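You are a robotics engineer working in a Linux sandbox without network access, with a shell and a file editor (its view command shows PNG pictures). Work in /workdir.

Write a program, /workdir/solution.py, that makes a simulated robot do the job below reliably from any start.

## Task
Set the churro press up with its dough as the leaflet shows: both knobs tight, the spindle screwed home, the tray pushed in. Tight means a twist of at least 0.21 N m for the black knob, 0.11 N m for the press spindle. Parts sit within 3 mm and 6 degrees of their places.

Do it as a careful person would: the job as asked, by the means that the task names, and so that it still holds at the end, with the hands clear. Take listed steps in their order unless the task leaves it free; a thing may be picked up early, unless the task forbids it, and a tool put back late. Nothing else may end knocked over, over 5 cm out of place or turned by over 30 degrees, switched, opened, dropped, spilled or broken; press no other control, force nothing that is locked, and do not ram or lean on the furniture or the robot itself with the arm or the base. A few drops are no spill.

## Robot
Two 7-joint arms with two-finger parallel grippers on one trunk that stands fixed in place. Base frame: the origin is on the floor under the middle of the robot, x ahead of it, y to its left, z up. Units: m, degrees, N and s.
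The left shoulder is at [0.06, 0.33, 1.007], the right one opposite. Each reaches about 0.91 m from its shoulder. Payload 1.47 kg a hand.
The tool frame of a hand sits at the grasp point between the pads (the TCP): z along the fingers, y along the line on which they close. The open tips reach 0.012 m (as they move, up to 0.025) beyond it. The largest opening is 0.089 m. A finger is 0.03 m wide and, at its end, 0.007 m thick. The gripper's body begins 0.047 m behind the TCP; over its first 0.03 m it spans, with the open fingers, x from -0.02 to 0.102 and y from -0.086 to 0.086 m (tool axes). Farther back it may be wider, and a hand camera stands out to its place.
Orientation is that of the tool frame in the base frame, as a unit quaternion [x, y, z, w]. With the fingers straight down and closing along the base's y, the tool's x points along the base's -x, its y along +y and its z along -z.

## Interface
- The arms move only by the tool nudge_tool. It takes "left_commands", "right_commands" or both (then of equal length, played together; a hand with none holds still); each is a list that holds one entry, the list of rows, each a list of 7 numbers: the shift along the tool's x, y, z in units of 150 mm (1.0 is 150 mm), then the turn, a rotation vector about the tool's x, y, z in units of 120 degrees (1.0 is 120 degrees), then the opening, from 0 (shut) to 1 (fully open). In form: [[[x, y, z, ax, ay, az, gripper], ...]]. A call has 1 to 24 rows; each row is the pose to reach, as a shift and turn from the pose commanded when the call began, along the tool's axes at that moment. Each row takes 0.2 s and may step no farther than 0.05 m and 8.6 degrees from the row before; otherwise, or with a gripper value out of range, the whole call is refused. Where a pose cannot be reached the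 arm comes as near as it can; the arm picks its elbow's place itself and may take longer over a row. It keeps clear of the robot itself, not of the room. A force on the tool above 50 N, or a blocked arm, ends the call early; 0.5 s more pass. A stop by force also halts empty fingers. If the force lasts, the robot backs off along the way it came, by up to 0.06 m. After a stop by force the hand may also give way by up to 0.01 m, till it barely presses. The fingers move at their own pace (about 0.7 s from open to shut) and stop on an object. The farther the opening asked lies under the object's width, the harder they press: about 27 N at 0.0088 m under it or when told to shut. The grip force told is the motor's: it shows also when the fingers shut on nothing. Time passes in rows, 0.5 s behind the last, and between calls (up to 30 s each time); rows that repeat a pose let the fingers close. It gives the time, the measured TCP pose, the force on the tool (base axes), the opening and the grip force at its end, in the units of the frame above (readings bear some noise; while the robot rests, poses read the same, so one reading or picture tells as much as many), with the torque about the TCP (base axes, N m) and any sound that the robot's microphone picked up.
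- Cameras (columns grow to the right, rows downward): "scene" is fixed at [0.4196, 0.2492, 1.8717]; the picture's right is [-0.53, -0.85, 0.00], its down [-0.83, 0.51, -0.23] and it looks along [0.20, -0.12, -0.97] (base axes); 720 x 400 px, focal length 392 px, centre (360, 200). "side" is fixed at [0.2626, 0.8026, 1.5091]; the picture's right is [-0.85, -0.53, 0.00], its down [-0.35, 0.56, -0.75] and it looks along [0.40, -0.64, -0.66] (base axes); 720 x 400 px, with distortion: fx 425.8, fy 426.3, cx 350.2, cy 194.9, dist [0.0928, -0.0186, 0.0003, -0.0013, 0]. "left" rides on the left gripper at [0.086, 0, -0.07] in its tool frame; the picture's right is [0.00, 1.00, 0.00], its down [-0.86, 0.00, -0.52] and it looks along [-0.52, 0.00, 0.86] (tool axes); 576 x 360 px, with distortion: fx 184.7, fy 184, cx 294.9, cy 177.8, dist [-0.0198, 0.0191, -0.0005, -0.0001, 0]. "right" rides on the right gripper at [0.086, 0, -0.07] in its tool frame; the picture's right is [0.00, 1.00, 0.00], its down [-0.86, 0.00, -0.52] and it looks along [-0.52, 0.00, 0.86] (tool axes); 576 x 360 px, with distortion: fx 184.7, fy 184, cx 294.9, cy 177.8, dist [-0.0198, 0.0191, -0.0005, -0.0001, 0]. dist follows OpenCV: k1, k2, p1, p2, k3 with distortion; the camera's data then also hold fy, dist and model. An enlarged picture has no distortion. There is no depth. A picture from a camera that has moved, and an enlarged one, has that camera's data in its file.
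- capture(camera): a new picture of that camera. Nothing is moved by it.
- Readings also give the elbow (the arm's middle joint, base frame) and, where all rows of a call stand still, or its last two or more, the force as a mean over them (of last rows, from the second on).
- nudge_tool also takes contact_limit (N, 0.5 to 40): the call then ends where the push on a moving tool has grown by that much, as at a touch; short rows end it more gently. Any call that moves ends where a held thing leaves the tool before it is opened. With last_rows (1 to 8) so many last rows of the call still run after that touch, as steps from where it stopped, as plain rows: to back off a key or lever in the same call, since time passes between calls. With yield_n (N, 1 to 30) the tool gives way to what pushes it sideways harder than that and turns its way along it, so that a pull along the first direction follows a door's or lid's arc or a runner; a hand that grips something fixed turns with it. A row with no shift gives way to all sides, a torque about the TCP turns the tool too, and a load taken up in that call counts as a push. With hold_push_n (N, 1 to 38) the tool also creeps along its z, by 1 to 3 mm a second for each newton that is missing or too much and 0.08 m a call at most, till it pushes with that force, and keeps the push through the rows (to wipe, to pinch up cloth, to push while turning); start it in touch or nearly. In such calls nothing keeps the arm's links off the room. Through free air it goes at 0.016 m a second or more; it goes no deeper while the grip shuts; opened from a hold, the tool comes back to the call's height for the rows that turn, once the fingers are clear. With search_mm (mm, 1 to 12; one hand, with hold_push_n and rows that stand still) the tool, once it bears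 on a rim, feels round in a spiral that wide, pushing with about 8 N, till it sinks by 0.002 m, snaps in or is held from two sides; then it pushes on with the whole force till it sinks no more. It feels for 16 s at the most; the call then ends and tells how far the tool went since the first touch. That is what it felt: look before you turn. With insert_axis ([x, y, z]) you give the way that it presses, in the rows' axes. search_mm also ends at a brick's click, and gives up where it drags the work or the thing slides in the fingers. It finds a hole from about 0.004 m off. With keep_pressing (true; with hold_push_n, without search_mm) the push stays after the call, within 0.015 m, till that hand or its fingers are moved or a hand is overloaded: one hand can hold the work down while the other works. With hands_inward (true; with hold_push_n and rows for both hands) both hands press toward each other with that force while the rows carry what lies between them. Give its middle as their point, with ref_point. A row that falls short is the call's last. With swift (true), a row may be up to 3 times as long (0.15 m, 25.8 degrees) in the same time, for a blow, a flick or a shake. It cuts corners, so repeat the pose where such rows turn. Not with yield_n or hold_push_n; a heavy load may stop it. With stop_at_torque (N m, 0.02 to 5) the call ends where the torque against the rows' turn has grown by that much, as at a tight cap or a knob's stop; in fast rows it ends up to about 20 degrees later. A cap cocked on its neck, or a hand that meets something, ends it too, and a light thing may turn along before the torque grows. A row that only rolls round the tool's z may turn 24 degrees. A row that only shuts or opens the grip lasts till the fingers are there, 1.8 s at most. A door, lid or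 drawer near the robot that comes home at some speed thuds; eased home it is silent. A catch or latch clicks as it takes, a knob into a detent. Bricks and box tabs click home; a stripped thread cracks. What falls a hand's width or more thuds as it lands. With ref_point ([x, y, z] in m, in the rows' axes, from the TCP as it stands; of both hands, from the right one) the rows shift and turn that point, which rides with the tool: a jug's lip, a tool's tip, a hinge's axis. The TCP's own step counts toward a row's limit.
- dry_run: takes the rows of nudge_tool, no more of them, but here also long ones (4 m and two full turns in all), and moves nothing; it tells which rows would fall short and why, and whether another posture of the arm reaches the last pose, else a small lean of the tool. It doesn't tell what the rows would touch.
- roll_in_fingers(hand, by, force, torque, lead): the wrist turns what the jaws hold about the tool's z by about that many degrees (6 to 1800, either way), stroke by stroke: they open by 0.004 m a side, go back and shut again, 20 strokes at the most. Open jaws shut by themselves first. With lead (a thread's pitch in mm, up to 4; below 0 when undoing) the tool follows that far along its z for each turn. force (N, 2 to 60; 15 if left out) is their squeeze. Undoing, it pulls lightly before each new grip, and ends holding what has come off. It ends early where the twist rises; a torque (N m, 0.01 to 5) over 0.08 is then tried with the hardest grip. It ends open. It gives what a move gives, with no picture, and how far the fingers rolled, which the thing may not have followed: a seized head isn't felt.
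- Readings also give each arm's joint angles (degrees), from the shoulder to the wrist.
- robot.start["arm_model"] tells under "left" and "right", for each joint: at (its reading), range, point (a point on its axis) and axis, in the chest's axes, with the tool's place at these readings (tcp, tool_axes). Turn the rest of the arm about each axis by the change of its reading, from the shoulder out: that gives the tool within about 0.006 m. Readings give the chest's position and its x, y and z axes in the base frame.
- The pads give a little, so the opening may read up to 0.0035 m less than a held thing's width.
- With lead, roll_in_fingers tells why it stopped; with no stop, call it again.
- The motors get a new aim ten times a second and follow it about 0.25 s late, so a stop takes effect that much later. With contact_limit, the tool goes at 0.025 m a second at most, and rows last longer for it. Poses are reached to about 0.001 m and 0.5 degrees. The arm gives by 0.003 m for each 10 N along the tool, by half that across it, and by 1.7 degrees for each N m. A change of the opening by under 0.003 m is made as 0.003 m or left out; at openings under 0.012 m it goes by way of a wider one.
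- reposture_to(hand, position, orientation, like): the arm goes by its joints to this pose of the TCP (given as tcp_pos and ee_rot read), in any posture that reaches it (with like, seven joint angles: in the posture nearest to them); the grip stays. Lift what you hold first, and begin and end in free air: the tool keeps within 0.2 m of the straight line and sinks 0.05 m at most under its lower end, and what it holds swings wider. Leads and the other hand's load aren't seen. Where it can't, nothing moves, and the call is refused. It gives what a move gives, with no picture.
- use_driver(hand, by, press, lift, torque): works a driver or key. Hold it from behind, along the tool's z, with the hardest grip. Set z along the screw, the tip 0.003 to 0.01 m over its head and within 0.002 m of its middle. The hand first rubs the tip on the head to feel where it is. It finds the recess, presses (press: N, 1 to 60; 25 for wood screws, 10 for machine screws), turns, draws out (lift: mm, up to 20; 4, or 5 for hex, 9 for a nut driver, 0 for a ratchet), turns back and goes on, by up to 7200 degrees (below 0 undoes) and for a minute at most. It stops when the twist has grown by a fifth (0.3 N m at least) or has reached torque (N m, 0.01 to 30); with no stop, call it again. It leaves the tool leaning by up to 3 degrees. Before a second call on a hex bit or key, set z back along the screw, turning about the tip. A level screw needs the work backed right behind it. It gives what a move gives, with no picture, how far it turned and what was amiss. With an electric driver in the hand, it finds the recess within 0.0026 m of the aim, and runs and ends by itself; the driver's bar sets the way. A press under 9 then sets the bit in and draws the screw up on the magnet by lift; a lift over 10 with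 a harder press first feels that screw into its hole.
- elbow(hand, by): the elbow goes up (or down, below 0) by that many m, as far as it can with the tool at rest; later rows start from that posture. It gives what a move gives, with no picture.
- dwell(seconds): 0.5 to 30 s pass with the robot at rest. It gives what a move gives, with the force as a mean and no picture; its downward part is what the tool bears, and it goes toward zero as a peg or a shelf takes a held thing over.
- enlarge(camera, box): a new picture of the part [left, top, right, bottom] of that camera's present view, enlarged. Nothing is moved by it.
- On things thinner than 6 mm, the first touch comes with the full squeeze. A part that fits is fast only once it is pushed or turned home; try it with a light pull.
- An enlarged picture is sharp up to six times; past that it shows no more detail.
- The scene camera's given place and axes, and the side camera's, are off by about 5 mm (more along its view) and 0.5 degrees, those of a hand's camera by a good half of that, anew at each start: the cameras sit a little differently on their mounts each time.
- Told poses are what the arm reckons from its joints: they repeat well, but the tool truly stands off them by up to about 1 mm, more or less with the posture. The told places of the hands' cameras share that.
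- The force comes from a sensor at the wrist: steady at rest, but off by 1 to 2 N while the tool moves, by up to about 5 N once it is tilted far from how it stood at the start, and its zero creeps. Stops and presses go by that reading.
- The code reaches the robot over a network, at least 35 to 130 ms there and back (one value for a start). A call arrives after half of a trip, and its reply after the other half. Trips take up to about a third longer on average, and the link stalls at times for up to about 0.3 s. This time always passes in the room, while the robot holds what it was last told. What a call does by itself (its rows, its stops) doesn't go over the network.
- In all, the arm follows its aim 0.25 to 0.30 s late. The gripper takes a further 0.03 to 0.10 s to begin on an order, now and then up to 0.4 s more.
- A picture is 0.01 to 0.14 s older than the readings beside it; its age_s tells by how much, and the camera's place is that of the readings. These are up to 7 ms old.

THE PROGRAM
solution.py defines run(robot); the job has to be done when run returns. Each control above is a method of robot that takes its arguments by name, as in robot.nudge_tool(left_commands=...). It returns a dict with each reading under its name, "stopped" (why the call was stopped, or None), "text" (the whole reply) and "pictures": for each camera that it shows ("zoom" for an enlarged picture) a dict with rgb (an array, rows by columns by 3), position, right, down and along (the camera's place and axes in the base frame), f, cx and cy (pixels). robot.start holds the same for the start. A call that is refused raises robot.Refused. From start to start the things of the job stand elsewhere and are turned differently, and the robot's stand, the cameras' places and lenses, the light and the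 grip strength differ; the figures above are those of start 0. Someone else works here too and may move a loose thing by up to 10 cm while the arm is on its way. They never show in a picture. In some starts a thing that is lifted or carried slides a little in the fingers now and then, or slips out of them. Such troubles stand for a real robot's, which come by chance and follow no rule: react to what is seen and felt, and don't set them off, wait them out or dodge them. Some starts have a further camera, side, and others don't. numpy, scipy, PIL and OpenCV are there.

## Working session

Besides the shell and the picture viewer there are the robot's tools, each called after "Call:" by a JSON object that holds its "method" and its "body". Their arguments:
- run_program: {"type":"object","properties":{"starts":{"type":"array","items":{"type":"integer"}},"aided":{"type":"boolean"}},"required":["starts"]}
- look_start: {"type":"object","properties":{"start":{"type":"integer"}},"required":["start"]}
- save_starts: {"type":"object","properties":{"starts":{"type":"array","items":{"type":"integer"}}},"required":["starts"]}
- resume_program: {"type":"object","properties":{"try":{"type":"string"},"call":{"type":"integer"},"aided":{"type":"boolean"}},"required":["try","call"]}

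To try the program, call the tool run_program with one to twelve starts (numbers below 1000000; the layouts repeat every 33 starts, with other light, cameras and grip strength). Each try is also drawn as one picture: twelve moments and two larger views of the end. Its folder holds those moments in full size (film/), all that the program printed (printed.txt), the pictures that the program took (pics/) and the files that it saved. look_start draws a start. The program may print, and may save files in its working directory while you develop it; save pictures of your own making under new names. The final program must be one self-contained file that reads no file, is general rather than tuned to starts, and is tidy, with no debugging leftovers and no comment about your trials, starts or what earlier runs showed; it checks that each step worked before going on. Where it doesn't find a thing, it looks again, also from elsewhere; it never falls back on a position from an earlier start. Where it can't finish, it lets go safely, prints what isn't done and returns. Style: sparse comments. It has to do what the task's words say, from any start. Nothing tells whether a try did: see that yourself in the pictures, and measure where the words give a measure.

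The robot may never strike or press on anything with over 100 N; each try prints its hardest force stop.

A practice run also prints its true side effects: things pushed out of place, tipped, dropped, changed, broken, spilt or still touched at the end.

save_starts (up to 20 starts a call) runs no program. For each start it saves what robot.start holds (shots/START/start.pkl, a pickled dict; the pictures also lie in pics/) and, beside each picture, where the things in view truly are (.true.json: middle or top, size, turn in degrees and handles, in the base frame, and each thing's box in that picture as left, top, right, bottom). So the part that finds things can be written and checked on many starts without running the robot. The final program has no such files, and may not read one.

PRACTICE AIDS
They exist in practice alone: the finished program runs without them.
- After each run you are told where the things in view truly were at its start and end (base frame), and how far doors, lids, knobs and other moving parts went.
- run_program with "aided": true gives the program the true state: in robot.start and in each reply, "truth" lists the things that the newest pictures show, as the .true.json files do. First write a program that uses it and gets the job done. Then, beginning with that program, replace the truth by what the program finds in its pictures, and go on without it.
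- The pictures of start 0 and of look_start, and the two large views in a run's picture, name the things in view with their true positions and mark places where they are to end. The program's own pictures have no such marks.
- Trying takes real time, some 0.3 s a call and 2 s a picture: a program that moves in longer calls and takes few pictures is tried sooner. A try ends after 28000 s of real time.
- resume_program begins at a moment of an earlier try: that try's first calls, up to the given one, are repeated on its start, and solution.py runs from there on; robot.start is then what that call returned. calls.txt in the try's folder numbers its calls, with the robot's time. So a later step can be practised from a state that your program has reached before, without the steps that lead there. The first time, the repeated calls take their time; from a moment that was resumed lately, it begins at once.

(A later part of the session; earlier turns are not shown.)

```bash
cd /workdir && cat src/a_geom.py src/c_arm.py
```

```text
"""Assembles the churro press as its leaflet shows.

Die, seal, barrel, dough, piston, yoke, both knobs, spindle, tray. The hands lean
forward, which gives them the reach and lets their cameras look down on what they hold.
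Shapes are written in mm; everything else is in m, degrees, N and N m.
"""
import contextlib
import functools
import itertools
import math
from collections import namedtuple

import cv2
import numpy as np
from scipy.optimize import least_squares
from scipy.spatial.transform import Rotation

MM = 0.001
UP = np.array([0.0, 0.0, 1.0])
TABLE = 0.74
BENCH = (0.44, 0.96, -0.56, 0.74)
FULL_GAP = 0.089


class Failed(Exception):
    """A step cannot be done."""


class Retry(Exception):
    """A step went wrong in a way that another attempt can mend."""


# ---------------------------------------------------------------- geometry

def turned(vector):
    return Rotation.from_rotvec(vector, degrees=True).as_matrix()


def turn_of(matrix):
    return Rotation.from_matrix(matrix).as_rotvec(degrees=True)


def about_z(angle):
    return turned(UP * angle)


def ahead(heading):
    return np.array([math.cos(math.radians(heading)), math.sin(math.radians(heading)), 0.0])


def wrapped(angle, period=360.0):
    return (angle + period / 2) % period - period / 2


def leaning(heading, lean):
    """Tool axes: fingers tipped from the vertical toward the heading, camera on top."""
    return about_z(heading) @ turned([0, -lean, 0]) @ np.diag([1.0, -1.0, -1.0])


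def apart(a, b):
    return math.hypot(a[0] - b[0], a[1] - b[1])


class Pose(namedtuple("Pose", "p R")):
    """A place and its axes; a part's x points away from the robot, its z up."""

    def __matmul__(self, other):
        return Pose(self.p + self.R @ other.p, self.R @ other.R)

    def inverse(self):
        return Pose(-self.R.T @ self.p, self.R.T)

    def world(self, points):
        return self.p + points @ self.R.T

    def local(self, points):
        return (points - self.p) @ self.R

    def at(self, x=0.0, y=0.0, z=0.0):
        return Pose(self.p + self.R @ [x, y, z], self.R)

    def moved(self, shift):
        return Pose(self.p + shift, self.R)

    def raised(self, height):
        return self.moved(UP * height)

    def swung(self, vector, pivot):
        R = turned(vector)
        return Pose(pivot + R @ (self.p - pivot), R @ self.R)

    def toward(self, other, share):
        return Pose(self.p + share * (other.p - self.p), turned(share * turn_of(other.R @ self.R.T)) @ self.R)

    def miss(self, other):
        """The distance to another pose, with a degree counted as a mm."""
        return np.linalg.norm(other.p - self.p) + MM * np.linalg.norm(turn_of(other.R @ self.R.T))

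    @property
    def heading(self):
        return math.degrees(math.atan2(-self.R[0, 1], self.R[1, 1]))

    @property
    def tilt(self):
        return math.degrees(math.acos(np.clip(self.R[2, 2], -1, 1)))


ORIGIN = Pose(np.zeros(3), np.eye(3))
LENS = Pose(np.array([0.086, 0.0, -0.07]), np.array([[0.0, -0.857, -0.515], [1.0, 0.0, 0.0], [0.0, -0.515, 0.857]]))


def upright(place, heading=0.0):
    return Pose(np.array(place, float), about_z(heading))


def tip_reach(gap):
    """How far the finger tips stand beyond the TCP; they swing on links."""
    return math.sqrt(0.055 ** 2 - (gap / 2 - 0.009) ** 2) - 0.030


def grip_pose(corner, heading, lean, gap):
    """The tool pose that puts the pads' lowest corners on either side of this point."""
    R = leaning(heading, lean)
    return Pose(corner - R @ [-0.015, 0.0, tip_reach(gap)], R)


# ---------------------------------------------------------------- arms

class Chain:
    """The kinematics of one arm."""
    EASY = np.radians([0, 30, 0, 100, 0, 30, 0])

    def __init__(self, start, side):
        model = start["arm_model"][side]
        chest, axes = np.array(start["chest position"]), np.array(start["chest axes"])
        self.zero = np.radians(model["at"])
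        self.low, self.high = np.radians(np.array(model["range"]) + [8, -8]).T
        self.points = np.array(model["point"]) @ axes + chest
        self.axes = np.array(model["axis"]) @ axes
        self.tool = Pose(np.array(model["tcp"]) @ axes + chest, (np.array(model["tool_axes"]) @ axes).T)
        self.shoulder = self.points[1]
        self.wrist = self.tool.R.T @ (self.points[5] - self.tool.p)
        self.span = np.linalg.norm(self.points[3] - self.points[1]) + np.linalg.norm(self.points[5] - self.points[3])

    def slack(self, pose):
        """How far the arm is from full stretch at this pose."""
        x, y, z = pose.R.T @ (self.shoulder - pose.p)
        return self.span - math.hypot(z - self.wrist[2], math.hypot(x, y) - math.hypot(*self.wrist[:2]))

    def forward(self, joints):
        link, points, axes = ORIGIN, [], []
        for point, axis, angle in zip(self.points, self.axes, np.degrees(joints - self.zero)):
            points.append(link.world(point))
            axes.append(link.R @ axis)
            link = link.swung(axes[-1] * angle, points[-1])
        return link @ self.tool, np.array(points), np.array(axes)

    def posture(self, goal):
        """Joint angles near the easy posture that reach the goal."""
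        joints = self.EASY.copy()
        for i in range(45):
            pose, points, axes = self.forward(joints)
            error = np.r_[goal.p - pose.p, 0.3 * np.radians(turn_of(goal.R @ pose.R.T))]
            J = np.vstack([np.cross(axes, pose.p - points).T, 0.3 * axes.T])
            inverse = J.T @ np.linalg.inv(J @ J.T + 1e-4 * np.eye(6))
            step = inverse @ error + (np.eye(7) - inverse @ J) @ (self.EASY - joints) * (0.2 if i < 35 else 0)
            joints = np.clip(joints + step * min(1.0, 0.3 / (abs(step).max() + 1e-9)), self.low, self.high)
        return np.degrees(joints)

    def gets_to(self, goal, things):
        """Whether the joints reach the goal with the forearm clear of these things."""
        pose, points, _ = self.forward(np.radians(self.posture(goal)))
        return pose.miss(goal) < 0.003 and room_for(np.linspace(points[3], points[5], 8), 0.07, things) > 0


class Hand:
    """One arm with its gripper and camera."""

    def __init__(self, robot, side):
        self.robot, self.side = robot, side
        self.state = robot.start
        self.chain = Chain(robot.start, side)
        self.lens = robot.start["pictures"][side]
        self.mount, self.stand, self.load = ORIGIN, None, None
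        self.opening = self.gap

    def reading(self, name):
        return np.array(self.state[f"{self.side}_{name}"], float)

    @property
    def pose(self):
        return Pose(self.reading("tcp_pos"), Rotation.from_quat(self.reading("ee_rot")).as_matrix())

    @property
    def heading(self):
        return wrapped(self.pose.heading + 180)

    @property
    def gap(self):
        return float(self.reading("finger_gap"))

    @property
    def squeeze(self):
        return float(self.reading("grip_force"))

    def facing(self, place):
        """The heading from the shoulder to a place."""
        return math.degrees(math.atan2(*(place - self.chain.shoulder)[1::-1]))

    def play(self, rows, **options):
        """Runs rows of (pose, opening); tells why they were cut short, if they were."""
        back = self.pose.inverse()
        commands = []
        for pose, opening in rows:
            step = back @ pose
            commands.append([float(v) for v in (*step.p / 0.15, *turn_of(step.R) / 120, min(1.0, opening / FULL_GAP))])
        self.state = self.robot.nudge_tool(**{f"{self.side}_commands": [commands]}, **options)
        return self.state["stopped"]

    def move(self, goal, step=0.035, **options):
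        """A straight move in even rows; tells why it was cut short, if it was."""
        for _ in range(8):
            start = self.pose
            count = max(1, math.ceil(np.linalg.norm(goal.p - start.p) / step),
                        math.ceil(np.linalg.norm(turn_of(goal.R @ start.R.T)) / 7))
            rows = [(start.toward(goal, min(1.0, (i + 1) / count)), self.opening) for i in range(count + 1)]
            stopped = self.play(rows[:24], **options)
            if stopped or count <= 24:
                break
        return stopped

    def swing(self, axis, turn, shift, opening, step=7.8, **options):
        """Sets the fingers, then turns about an upright axis and shifts on the way."""
        start, self.opening = self.pose, opening
        shares = np.linspace(0, 1, 1 + max(1, math.ceil(abs(turn) / step)))
        return self.play([(start.swung(UP * turn * s, axis).moved(shift * s), opening) for s in shares], **options)

    def go(self, goal, step=0.035):
        """A move through free air."""
        for _ in range(3):
            stopped = self.move(goal, step)
            if stopped or self.pose.miss(goal) < 0.003:
                break
        if stopped or self.pose.miss(goal) > 0.008:
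            raise Retry(f"the {self.side} hand did not get there ({stopped})")

    def bear(self, goal, step):
        """A move with a load, noted for the way back."""
        self.go(goal, step)
        self.load.way.append(goal)

    def settle(self, point, place):
        """Brings a point of the tool's frame down to a place. Joints stick in tiny moves, so it corrects from above."""
        for attempt in range(3):
            if attempt:
                self.move(self.pose.raised(0.004))
            self.go(self.pose.moved(place - self.pose.world(point)), step=0.01)
            if apart(self.pose.world(point), place) < 0.45 * MM:
                break

    def travel(self, goal):
        """A long move, high over the table, into an easy posture."""
        try:
            self.state = self.robot.reposture_to(
                hand=self.side, position=goal.p.tolist(), orientation=Rotation.from_matrix(goal.R).as_quat().tolist(),
                like=self.chain.posture(goal).tolist())
        except self.robot.Refused:
            self.go(goal)

    def perch(self, tool):
        """A pose high over this one, drawn back toward the shoulder as far as the reach demands."""
        high = tool.raised(TABLE + 0.32 - tool.p[2])
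        for _ in range(30):
            if self.chain.slack(high) < 0.02:
                high = high.moved(-0.01 * ahead(self.facing(high.p)))
        return high

    def holds(self, thick):
        return self.squeeze > 0.8 and abs(self.gap - thick) < min(0.005, thick / 2)

    def set_gap(self, opening):
        self.opening = opening
        self.play([(self.pose, opening)] * 2)

    def twist(self, axis, count):
        """The torque about an upright axis, as a mean of some readings."""
        total = 0.0
        for i in range(count):
            if i:
                self.state = self.robot.dwell(seconds=0.5)
            total += (self.reading("moment") + np.cross(self.pose.p - axis, self.reading("contact_force")))[2]
        return total / count

    def look(self, point=None, size=None):
        """A picture that spans this size round the point, or the camera's whole field."""
        height, width = self.lens["rgb"].shape[:2]
        box = [0, 0, width, height]
        if point is not None:
            x, y, z = (self.pose @ LENS @ self.mount).local(point)
            half = np.clip(self.lens["f"] * size / 2 / z, height / 12, height / 2) * np.array([width / height, 1])
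            middle = np.array([x, y]) * self.lens["f"] / z + [self.lens["cx"], self.lens["cy"]]
            middle = np.clip(middle, half, [width, height] - half)
            box = [int(round(v)) for v in (*(middle - half), *(middle + half))]
        picture = self.robot.enlarge(camera=self.side, box=box)["pictures"]["zoom"]
        return View(picture, self.mount, self.pose, self.gap)
```

```bash
cd /workdir && sed -n 215,395p src/d_job.py
```

```text
            hand.travel(goal)

    def calibrate(self, hand):
        """Finds how the hand's camera is mounted, from several views of the stand."""
        hand.mount = ORIGIN
        if not self.find(hand, self.stand):
            raise Retry("the stand is not to be seen")
        stand, views = self.stand.pose, []
        hole = stand.at(z=SHELF * MM).p
        for swing, least in ((0, 31), (-40, 25), (0, 52), (40, 40)):
            for lean in range(least, 60, 3):
                eye = Pose(hole, leaning(hand.facing(hole) + swing, lean) @ LENS.R).at(z=-0.03 - self.headroom)
                goal = eye @ LENS.inverse()
                if hand.chain.slack(goal) > 0.03:
                    break
            hand.go(goal)
            views.append(hand.look(hole, 0.22))
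        fits = [view.fit(STAND, stand, 0.018, 3, 0.009, FREE, self.fitted(stand)) for view in views]
        for _ in range(2):
            mount, stand, _ = solve_mount(views, fits)
            for i, view in enumerate(views):
                true = View(view.picture, mount, view.tool, view.gap)
                fit = true.fit(STAND, stand, 0.004, doubt=FREE, others=self.fitted(stand))
                fits[i] = Fit(view.eye @ true.eye.inverse() @ fit.pose, fit.match)
        hand.mount, hand.stand, error = solve_mount(views, fits)
        if error > 0.8 or min(fit.match for fit in fits) < 0.55:
            raise Retry("the views of the stand disagree")

    def sight_stand(self, hand, others=()):
        """Measures the stand afresh, if enough of it shows from where the hand is."""
        view = hand.look(hand.stand.at(-0.01, 0, SHELF * MM).p, 0.21)
        others = self.fitted(hand.stand) + list(others)
        if len(view.outline(STAND, hand.stand, others)[0]) >= 80:
            fit = view.refine(STAND, hand.stand, others=others)
            if fit.match < 0.6:
                fit = best(fit, view.fit(STAND, hand.stand, 0.008, 1.5, others=others))
            if fit.match < 0.35:
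                hand.stand = None
                raise Retry("the stand is not where it was")
            if fit.match > 0.6:
                self.stand.pose = hand.stand = upright([*fit.pose.p[:2], hand.stand.p[2]], fit.pose.heading)
        return hand.stand

    # ------------------------------------------------------------ setting a fallen part upright

    def recover(self, hand, thing):
        """Finds a part however it lies and turns it, grip by grip, until it stands."""
        for _ in range(6):
            pose = self.search(hand, thing)
            level = pose.p[2] - thing.shape.depth(pose.R)
            thing.pose = upright([*pose.world(thing.shape.waist)[:2], level], pose.heading)
            if pose.tilt < 9 or len(thing.shape.rests) == 1:
                floor = min(TABLE, thing.first_floor, key=lambda floor: abs(floor - level))
                thing.floor = floor if abs(floor - level) < 0.003 else level
                thing.pose = thing.pose.raised(thing.floor - level)
                return
            self.turn_over(hand, thing, pose)
        raise Failed(f"the {thing.shape.name} does not stay upright")

    def spots(self, hand, thing):
        """The places with most bare table round them, to set a part down."""
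        middle = np.array([0.6, hand.chain.shoulder[1] * 0.9, TABLE])
        self.look_over(hand, middle)
        view, around = hand.look(middle, 0.42), self.scenery(but=[thing])
        grid = middle + np.mgrid[-3:7, -14:15, 0:1].reshape(3, -1).T * 0.02
        return sorted(grid, key=lambda spot: 0.1 * apart(spot, middle) - min(room_for(spot[None], 0, around), 0.08)
                      - 0.1 * view.painted("table", spot, 0.06))[:12]

    def plan_turn(self, hand, thing, pose):
        """The tool's poses to take a fallen part and to set it down as near to upright as can be; its thickness."""
        spots, turns = self.spots(hand, thing), []
        shape, around = thing.shape, self.scenery(but=[thing])

        def room_at(tool, thick):
            return min(clearance(tool, thick + 0.011, around), hand.chain.slack(tool.raised(0.08)) - 0.01)

        for turn in turning_grips(shape, pose):
            room = room_at(turn.pick, turn.thick)
            if room > 0:
                turns.append(turn._replace(worth=turn.worth + min(room, 0.005) - 0.02 * (room < 0.001)))
        for tilt, _, pick, thick, lean in sorted(turns, key=lambda turn: (turn.tilt, -turn.worth)):
            if not hand.chain.gets_to(pick, around):
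                continue
            held, places = pick.inverse() @ pose, []
            into_block = shape is SPINDLE and tilt == 0 and thing.stood
            for spot, heading in itertools.product([thing.stood.p] if into_block else spots, range(-180, 180, 15)):
                rest = shape.lying(spot, leaning(heading, lean) @ held.R)
                place = rest @ held.inverse()
                room, outward = room_at(place, thick), rest.R[:, 2] @ ahead(hand.facing(spot))
                if room > 0.004:
                    places.append((min(room, 0.03) - 0.01 * outward - 5e-5 * abs(heading), place))
            for _, place in sorted(places, key=lambda item: -item[0])[:10]:
                if hand.chain.gets_to(place, around):
                    return pick, place, thick
        raise Failed(f"the {shape.name} lies where the fingers cannot take it")

    def turn_over(self, hand, thing, pose):
        pose = pose.raised(max(0.0, TABLE + thing.shape.depth(pose.R) - pose.p[2]))
        pick, place, thick = self.plan_turn(hand, thing, pose)
        hand.set_gap(thick + 0.011)
        hand.travel(hand.perch(pick))
        self.lower(hand, pick)
        if hand.pose.p[2] > pick.p[2] + 0.003:
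            raise Retry(f"the fingers met something on the way to the {thing.shape.name}")
        self.grasp(hand, thing, GRIPS[DOUGH].thick * MM if thing is self.dough else thick)
        hand.bear(pick.raised(0.04), 0.015)
        hand.bear(hand.perch(pick), 0.025)
        hand.travel(hand.perch(place))
        hand.load.way.append(hand.pose)
        self.lower(hand, place.raised(-0.003))
        if not hand.holds(hand.load.thick) or hand.pose.p[2] > place.p[2] + 0.006:
            raise Retry(f"the {thing.shape.name} did not come down where it should")
        hand.set_gap(thick + 0.012)
        hand.load, thing.pose = None, upright((place @ pick.inverse() @ pose).p)
        hand.go(place.raised(0.08), step=0.015)
        hand.go(hand.perch(place))

    @staticmethod
    def lower(hand, tool):
        """Brings the hand down to a pose, feeling its way over the last stretch."""
        hand.go(tool.raised(0.08), step=0.025)
        hand.go(tool.raised(0.035), step=0.015)
        hand.move(tool, step=0.003, contact_limit=4)

    # ------------------------------------------------------------ taking

    def plan(self, hand, thing, seat):
        """The grip with most room and reach at both ends: lean, side, heading at the table, heading at the seat."""
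        shape, grip = thing.shape, GRIPS[thing.shape]
        around = self.scenery(but=[thing, self.block, self.dish] if thing.floor > TABLE else [thing])
        posts = [(STAND, hand.stand)] if shape in (DIE, SEAL, BARREL) else []
        turns = (0, -30) if shape in THREADS else (0,)

        def rated(pose, heading, lean, side, gap, scenery):
            tool = tool_on(pose, grip, heading, lean, side)
            room = min(clearance(tool, gap * MM, scenery), hand.chain.slack(tool.raised(0.03)) - 0.015, 0.018)
            return room - 2e-5 * abs(wrapped(heading - hand.facing(pose.p)))

        def near(pose, step):
            first = hand.facing(pose.p) + wrapped(pose.heading - hand.facing(pose.p), step)
            return first + step * np.arange(-(70 // step), 70 // step + 1)

        plans = []
        for (rank, lean), side in itertools.product(enumerate(grip.leans), (1, -1) if shape is SEAL else (1,)):
            if shape in (YOKE, TRAY):
                pairs = [([thing.pose.heading + turn], [seat.heading + turn])
                         for turn in (range(-70, 71, 10) if shape is YOKE else [90])]
            else:
                ends = seat.heading + np.arange(-8, 9, 2) if posts else near(seat, 5)
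                pairs = [(near(thing.pose, shape.period or 5), ends)]
            for starts, ends in pairs:
                room, start = max((rated(thing.pose, h, lean, side, grip.wide, around), h) for h in starts)
                space, end = max((min(rated(seat, h + turn, lean, side, grip.loose, posts) for turn in turns), h)
                                 for h in ends)
                plans.append((min(room, space + 0.006) + 0.1 * (room + space) - 0.001 * rank, lean, side, start, end))
        return max(plans)[1:]

    def take(self, hand, thing, seat):
        """Grips a part; gives its pose in the tool's frame and the heading it is to be set down with."""
        thing.trust -= 1
        if thing.trust < 0 or not self.find(hand, thing):
            thing.trust = -1
            self.recover(hand, thing)
        shape, grip = thing.shape, GRIPS[thing.shape]
        entry = hand.stand @ seat.raised(LEVELS[shape].entry * MM - seat.p[2])
        lean, side, start, end = self.plan(hand, thing, entry)
        pose, above = thing.pose.raised(hand.stand.p[2] - TABLE), shape.height - grip.height * MM
        goal = tool_on(pose, grip, start, lean, side)
        hand.set_gap(grip.wide * MM)
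        hand.go(goal.raised(CRUISE + 0.03 - goal.p[2]))
        hand.go(goal.raised(above + 0.02), step=0.025)
        pose = self.sight_loose(hand, shape, pose, 0.012)
        goal = tool_on(pose, grip, start + wrapped(pose.heading - thing.pose.heading) * (shape.period > 0), lean, side)
        hand.go(goal.raised(above + 0.006))
        hand.move(goal, step=0.005, contact_limit=5)
        if hand.pose.p[2] > goal.p[2] + 0.002:
            raise Retry(f"the fingers met something on the way to the {shape.name}")
        pose = self.sight_loose(hand, shape, pose, 0.004)
        goal = tool_on(pose, grip, hand.heading, lean, side)
        if apart(goal.p, hand.pose.p) > 1.2 * MM:
            hand.move(goal, step=0.005, contact_limit=5)
```

```bash
cd /workdir && cat src/b_view.py
```

```text
# ---------------------------------------------------------------- seeing

Fit = namedtuple("Fit", "pose match")
STANDING = (20, 20, 1, 0, 0, 20)
FREE = (20, 20, 20, 3, 3, 20)


def best(*fits):
    return max(fits, key=lambda fit: fit.match)


class View:
    """A picture; of a hand's camera also the tool's pose and opening, and the error of its mount."""

    def __init__(self, picture, mount=ORIGIN, tool=None, gap=None):
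        self.picture, self.tool, self.gap = picture, tool, gap
        self.eye = Pose(np.array(picture["position"], float),
                        np.array([picture["right"], picture["down"], picture["along"]], float).T) @ mount
        self.f, self.centre = picture["f"], np.array([picture["cx"], picture["cy"]]) - 0.5
        self.tone = cv2.GaussianBlur(np.sqrt(picture["rgb"].astype(np.float32) + 4), (0, 0), 0.9)
        self.grain = float(np.median(np.linalg.norm(self.tone[:, 1:] - self.tone[:, :-1], axis=2)))

    def project(self, points):
        local = (points - self.eye.p) @ self.eye.R
        return local[..., :2] / np.maximum(local[..., 2:], 0.01) * self.f + self.centre

    def scale(self, points):
        """Pixels to the mm."""
        return float(np.median(self.f * MM / np.maximum((points - self.eye.p) @ self.eye.R[:, 2], 0.01)))

    @staticmethod
    def sample(image, pixels):
        flat = pixels.reshape(len(pixels), -1, 2).astype(np.float32)
        values = cv2.remap(image, flat, None, cv2.INTER_LINEAR, borderMode=cv2.BORDER_CONSTANT)
        return values.reshape(pixels.shape[:-1] + image.shape[2:])

    def holds(self, pixels, margin=3.0):
        return np.all((pixels > margin) & (pixels < np.array(self.tone.shape[1::-1]) - 1 - margin), axis=-1)

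    def outline(self, shape, pose, others=()):
        """Points of the part's edges that are in plain sight (part's frame), and their normals in the picture."""
        edges = shape.outline(pose.local(self.eye.p) / MM)
        points = pose.world(edges[:, :3] * MM)
        pixels = self.project(points)
        seen = self.holds(pixels)
        screens = [(other.solids, place) for other, place in others]
        for solids, place in screens + ([(fingers(self.gap), self.tool)] if self.tool else []):
            for solid in solids:
                seen &= ~solid.hides(place.local(points) / MM, place.local(self.eye.p) / MM)
        along = self.project(points + edges[:, 3:6] @ pose.R.T * 0.1 * MM) - pixels
        normals = along[:, ::-1] * [1, -1] / (np.linalg.norm(along, axis=1)[:, None] + 1e-9)
        return edges[seen, :3] * MM, normals[seen]

    def edges_near(self, pixels, normals, reach):
        """For each pixel the offset of the clearest edge along its normal, and whether there is one."""
        steps = np.arange(-math.ceil(reach) - 1, math.ceil(reach) + 1.1, 0.5)
        track = pixels[:, None] + normals[:, None] * steps[:, None]
        sideways = (normals[:, ::-1] * [1, -1])[:, None]
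        profile = sum(self.sample(self.tone, track + sideways * k) for k in (-1.5, 0, 1.5)) / 3
        slope, steps = np.linalg.norm(profile[:, 2:] - profile[:, :-2], axis=2), steps[2:-2]
        before, here, after = slope[:, :-2], slope[:, 1:-1], slope[:, 2:]
        peaks = (here >= before) & (here >= after) & (here > 2.5 * self.grain + 0.02)
        pick = np.arange(len(pixels)), np.argmax(peaks * np.sqrt(here) * np.exp(-0.5 * (steps / reach) ** 2), axis=1)
        bend = np.minimum(before[pick] - 2 * here[pick] + after[pick], -1e-9)
        offsets = steps[pick[1]] + np.clip(0.25 * (before[pick] - after[pick]) / bend, -0.25, 0.25)
        return offsets, peaks[pick] & self.holds(pixels, reach + 2)

    def edge_field(self, blur):
        """The direction and clearness of the picture's edges, as doubled angles."""
        tone = cv2.GaussianBlur(self.tone, (0, 0), blur)
        gx, gy = (cv2.Sobel(tone, cv2.CV_32F, *d, scale=math.hypot(blur, 1) / 8) for d in ((1, 0), (0, 1)))
        xx, yy, xy = (gx * gx).sum(2), (gy * gy).sum(2), (gx * gy).sum(2)
        return np.dstack([xx - yy, 2 * xy]) / (xx + yy + (3 * self.grain + 0.06) ** 2)[..., None]

    def agreement(self, field, shape, pose, shifts, others):
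        """How well the part's outline lies on edges after each of these shifts."""
        points, n = self.outline(shape, pose, others)
        if len(points) < 12:
            return np.zeros(len(shifts))
        match = self.sample(field, self.project(pose.world(points) + shifts[:, None]))
        match = match[..., 0] * (n[:, 0] ** 2 - n[:, 1] ** 2) + match[..., 1] * 2 * n[:, 0] * n[:, 1]
        return (np.maximum(match, 0) ** 2).mean(1)

    def misfit(self, shape, poses, reach, noise, others):
        """A row for each point of the outline at the first pose: whether it has an edge,
        how far off that is, and how far the point goes with each of the other poses."""
        points, normals = self.outline(shape, poses[0], others)
        if len(points) < 12:
            return np.zeros((0, len(poses) + 1))
        pixels, *nudged = (self.project(pose.world(points)) for pose in poses)
        scale = self.scale(poses[0].world(points))
        offsets, clear = self.edges_near(pixels, normals, max(1.5, reach * scale))
        ways = [((other - pixels) * normals).sum(1) for other in nudged]
        return np.c_[clear, np.column_stack([offsets, *ways]) / max(0.6, noise * scale)]

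    def sweep(self, shape, pose, reach, turn=0.0, rise=0.0, others=()):
        """Tries level shifts, turns and heights round the pose; gives the one whose edges match best."""
        turn = min(turn, shape.period / 2)
        angles = np.linspace(-turn, turn, 1 + 2 * math.ceil(turn / shape.turn_step))
        heights = np.linspace(-rise, rise, 1 + 2 * math.ceil(rise / 0.003))
        trials = [pose.swung(UP * angle, pose.p).raised(height) for angle in angles for height in heights]
        return sweep([self], shape, trials, reach, others)

    def refine(self, shape, pose, doubt=STANDING, others=()):
        return refine([self], shape, pose, doubt, others)

    def fit(self, shape, pose, reach=0.008, turn=0.0, rise=0.0, doubt=STANDING, others=()):
        return self.refine(shape, self.sweep(shape, pose, reach, turn, rise, others), doubt, others)

    def level(self, shape, pose, heights, doubt, others=()):
        """Fits a part that may be higher or lower than thought; the least change is preferred."""
        fits = [self.refine(shape, pose.raised(height), doubt, others) for height in heights]
        return max(fits, key=lambda fit: fit.match - 10 * np.linalg.norm(fit.pose.p - pose.p))

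    def colours(self):
        """How well each pixel agrees with each paint, judged against the table's colour."""
        r, g, b = np.log(cv2.GaussianBlur(self.picture["rgb"].astype(np.float32), (0, 0), 0.7) + 6).transpose(2, 0, 1)
        bare = (abs(r - g - 0.2) < 0.13) & (abs(b - g + 0.36) < 0.13)
        bare = bare if bare.mean() > 0.02 else g > 0
        warm, blue, light = (c - np.median(c[bare]) for c in (r - g, b - g, g))

        def ramp(value, low, high):
            return np.clip((value - low) / (high - low), 0, 1)

        return {
            "table": ramp(abs(warm), 0.14, 0.08) * ramp(abs(blue), 0.14, 0.08) * self.unhidden,
            "green": ramp(warm, -0.25, -0.4) * ramp(blue, 0.5, 0.3),
            "red": ramp(warm, 0.25, 0.45) * ramp(blue, -0.5, -0.3),
            "brass": ramp(blue, -0.45, -0.7),
            "orange": ramp(warm, 0.08, 0.14) * ramp(blue, -0.1, -0.2),
            "blue": ramp(blue, 0.5, 0.8),
            "white": ramp(blue, 0.08, 0.16) * ramp(light, 0.0, 0.25),
            "black": ramp(light, -0.55, -0.85) * ramp(abs(warm), 0.4, 0.25) * ramp(blue, 0.7, 0.5),
            "steel": ramp(blue, 0.04, 0.1) * ramp(blue, 0.7, 0.5) * ramp(abs(warm), 0.35, 0.25),
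            "cream": ramp(blue, -0.05, -0.12) * ramp(light, -0.45, -0.2) * ramp(warm, 0.13, 0.08),
        }

    def unhidden(self):
        """1 where the hand's own fingers are not in the picture."""
        mask = np.ones(self.tone.shape[:2], np.float32)
        for s in fingers(self.gap) if self.tool else ():
            corners = itertools.product((-s.long, s.long), (s.y - s.wide, s.y + s.wide), (max(s.low, -65), s.high))
            pixels = self.project(self.tool.world(np.array(list(corners)) * MM))
            cv2.fillConvexPoly(mask, cv2.convexHull(np.round(pixels).astype(np.int32)), 0)
        return mask

    def painted(self, colour, middle, radius):
        """How much of a colour shows round a point, on its level."""
        spots = middle + np.mgrid[-2:3, -2:3, 0:1].reshape(3, -1).T * radius / 2
        return self.sample(self.colours[colour], self.project(spots)).mean()

    def patches(self, shape, floor, count, fallen=False):
        """The likeliest places of a part on this level, by its patch of colour: (score, pose)."""
        face, colour = shape.face, shape.colour
        if fallen and len(shape.rests) > 1:
            face = [cylinder(0, shape.solids[0].long, 0.8 * shape.solids[0].long)]
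            colour = "steel" if shape is BARREL else colour
        cell, top = 2.0, max(s.high for s in face) * MM
        x, y = np.mgrid[BENCH[0]:BENCH[1]:cell * MM, BENCH[2]:BENCH[3]:cell * MM]
        cover = self.sample(self.colours[colour] * self.unhidden,
                            self.project(np.dstack([x, y, floor + top + 0 * x])))
        half = round(shape.size / MM * 0.75 / cell) + 8
        u, v = np.mgrid[-half:half + 1, -half:half + 1] * cell
        limit = 0 if shape.size < 0.1 else min(50, shape.period / 2) if shape is STAND else 90
        headings, scores = np.arange(-limit, limit + 1, 6.0), []
        for heading in headings:
            c, s, _ = ahead(heading)
            distances = [(f.distance(c * u + s * v, c * v - s * u), f.wall) for f in face]
            outside = np.min([np.maximum(d, -d - wall) for d, wall in distances], axis=0)
            inner, rim = outside < 0, (outside > 4) & (outside < 12)
            kernel = inner / inner.sum() - rim / rim.sum()
            scores.append(cv2.filter2D(cover, -1, kernel, borderType=cv2.BORDER_CONSTANT))
        peaks, turns, found = np.max(scores, axis=0), np.argmax(scores, axis=0), []
        for _ in range(count):
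            i = np.unravel_index(peaks.argmax(), peaks.shape)
            if peaks[i] > 0.25:
                found.append((float(peaks[i]), upright([x[i], y[i], floor], headings[turns[i]])))
            peaks[np.hypot(x - x[i], y - y[i]) < 0.7 * shape.size] = 0
        return found


def sweep(views, shape, trials, reach, others=()):
    """Of these poses, each shifted level within the reach, the one whose edges match best."""
    step, top, found = reach / 12, trials[0].at(z=shape.height).p, []
    grid = np.mgrid[-12:13, -12:13, 0:1].reshape(3, -1).T * step
    fields = [view.edge_field(max(0.6, 0.5 * step / MM * view.scale(top))) for view in views]
    for trial in trials:
        scores = sum(view.agreement(field, shape, trial, grid, others) for view, field in zip(views, fields))
        found.append(Fit(trial.moved(grid[scores.argmax()]) if scores.any() else trial, scores.max()))
    return best(*found).pose


def refine(views, shape, pose, doubt, others=(), reaches=(2, 1.4, 1, 0.7, 0.5)):
    """Fits the pose to the edges near it. A doubt is in mm along and degrees about the part's axes."""
    doubt = np.array(doubt, float) * [1, 1, 1, 1, 1, shape.period > 0]
    free, values, match = np.flatnonzero(doubt), np.zeros(6), 0.0
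    top = Pose(UP * shape.height, np.eye(3))

    def posed(v):
        return pose @ top @ Pose(v[:3] * MM, turned(v[3:])) @ top.inverse()

    for reach in reaches:
        poses = [posed(values)] + [posed(values + 0.01 * np.eye(6)[i]) for i in free]
        rows = np.vstack([view.misfit(shape, poses, reach, 0.25 if len(views) == 1 else 0.4, others) for view in views])
        if not len(rows):
            return Fit(pose, 0.0)
        clear, offsets, J = rows[:, 0], rows[:, 1], rows[:, 2:] / 0.01
        change, prior = np.zeros(len(free)), 10 / doubt[free] ** 2
        for softness in max(1.0, 2 * reach) ** np.linspace(1, 0, 8):
            weight = clear / (1 + ((J @ change - offsets) / softness) ** 2) ** 2
            change = np.linalg.solve(J.T * weight @ J + np.diag(prior), J.T * weight @ offsets - prior * values[free])
        values[free] += change
        match = np.sum(clear * (abs(J @ change - offsets) < 1.5)) / max(len(rows), 30 * len(views))
    return Fit(posed(values), float(match))


def any_way_up(views, shape, place, levels, others=()):
    """Fits a part that may lie any way up round a place, on one of these levels over the table."""
    found, groups, length = [], [], max(shape.size, shape.height)
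    two_ended, doubt = 180 in shape.rests, (10, 10, 10, 20, 20, 20) if len(views) > 1 else (5, 5, 5, 3, 3, 10)
    for tilt in shape.rests + (155,) * two_ended:
        if tilt % 180:
            headings = np.arange(0, 360 if two_ended else 180, min(15, 0.5 / length))
            groups += [(tilt, some) for some in np.array_split(headings, 2 * len(views))]
        else:
            groups.append((tilt, np.arange(0, shape.period + 0.05, 2 * shape.turn_step)))
    for tilt, headings in groups:
        trials = [shape.lying(np.r_[place[:2], TABLE + level], about_z(heading) @ turned([tilt, 0, 0]))
                  for level in levels for heading in headings]
        pose = sweep(views, shape, trials, max(0.016, 0.3 * length), others)
        fit = refine(views, shape, pose, doubt, others, (4, 3, 2, 1.4, 1, 0.8))
        aloft = fit.pose.p[2] - shape.depth(fit.pose.R) - TABLE
        points, in_all = (sum(len(view.outline(shape, fit.pose, screens)[0]) for view in views)
                          for screens in (others, ()))
        fit = Fit(fit.pose, fit.match * min(1.0, 1.5 * points / max(in_all, 40 * len(views))))
        found.append(((fit.match - 0.35 - 2 * max(aloft, -10 * aloft - 0.03)) * math.sqrt(points), fit))
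    return max(found, key=lambda item: item[0])[1]


def solve_mount(views, fits):
    """How the camera truly sits, and where the stand is, from its fits in several views."""
    marks = np.array([[0, 0, SHELF], [0, POST, STUD_TOP], [0, -POST, STUD_TOP], [-100, 0, 12]]) * MM
    sights = [(view.eye, view.eye.local(fit.pose.world(marks))) for view, fit in zip(views, fits)]
    first = Pose(np.r_[fits[0].pose.p[:2], TABLE], about_z(fits[0].pose.heading))

    def unpack(v):
        return Pose(v[:3] * MM, turned(v[3:6])), first @ Pose(v[6:9] * MM, about_z(v[9]))

    def misses(v):
        mount, stand = unpack(v)
        errors = [((eye @ mount).world(seen) - stand.world(marks)).ravel() / MM for eye, seen in sights]
        return np.r_[np.concatenate(errors), v[:6] / [4, 4, 6, 0.5, 0.5, 0.5], v[8] / 1.0]

    result = least_squares(misses, np.zeros(10), loss="soft_l1", f_scale=0.5)
    return (*unpack(result.x), float(np.sqrt(np.mean(result.fun[:-7] ** 2))))
```

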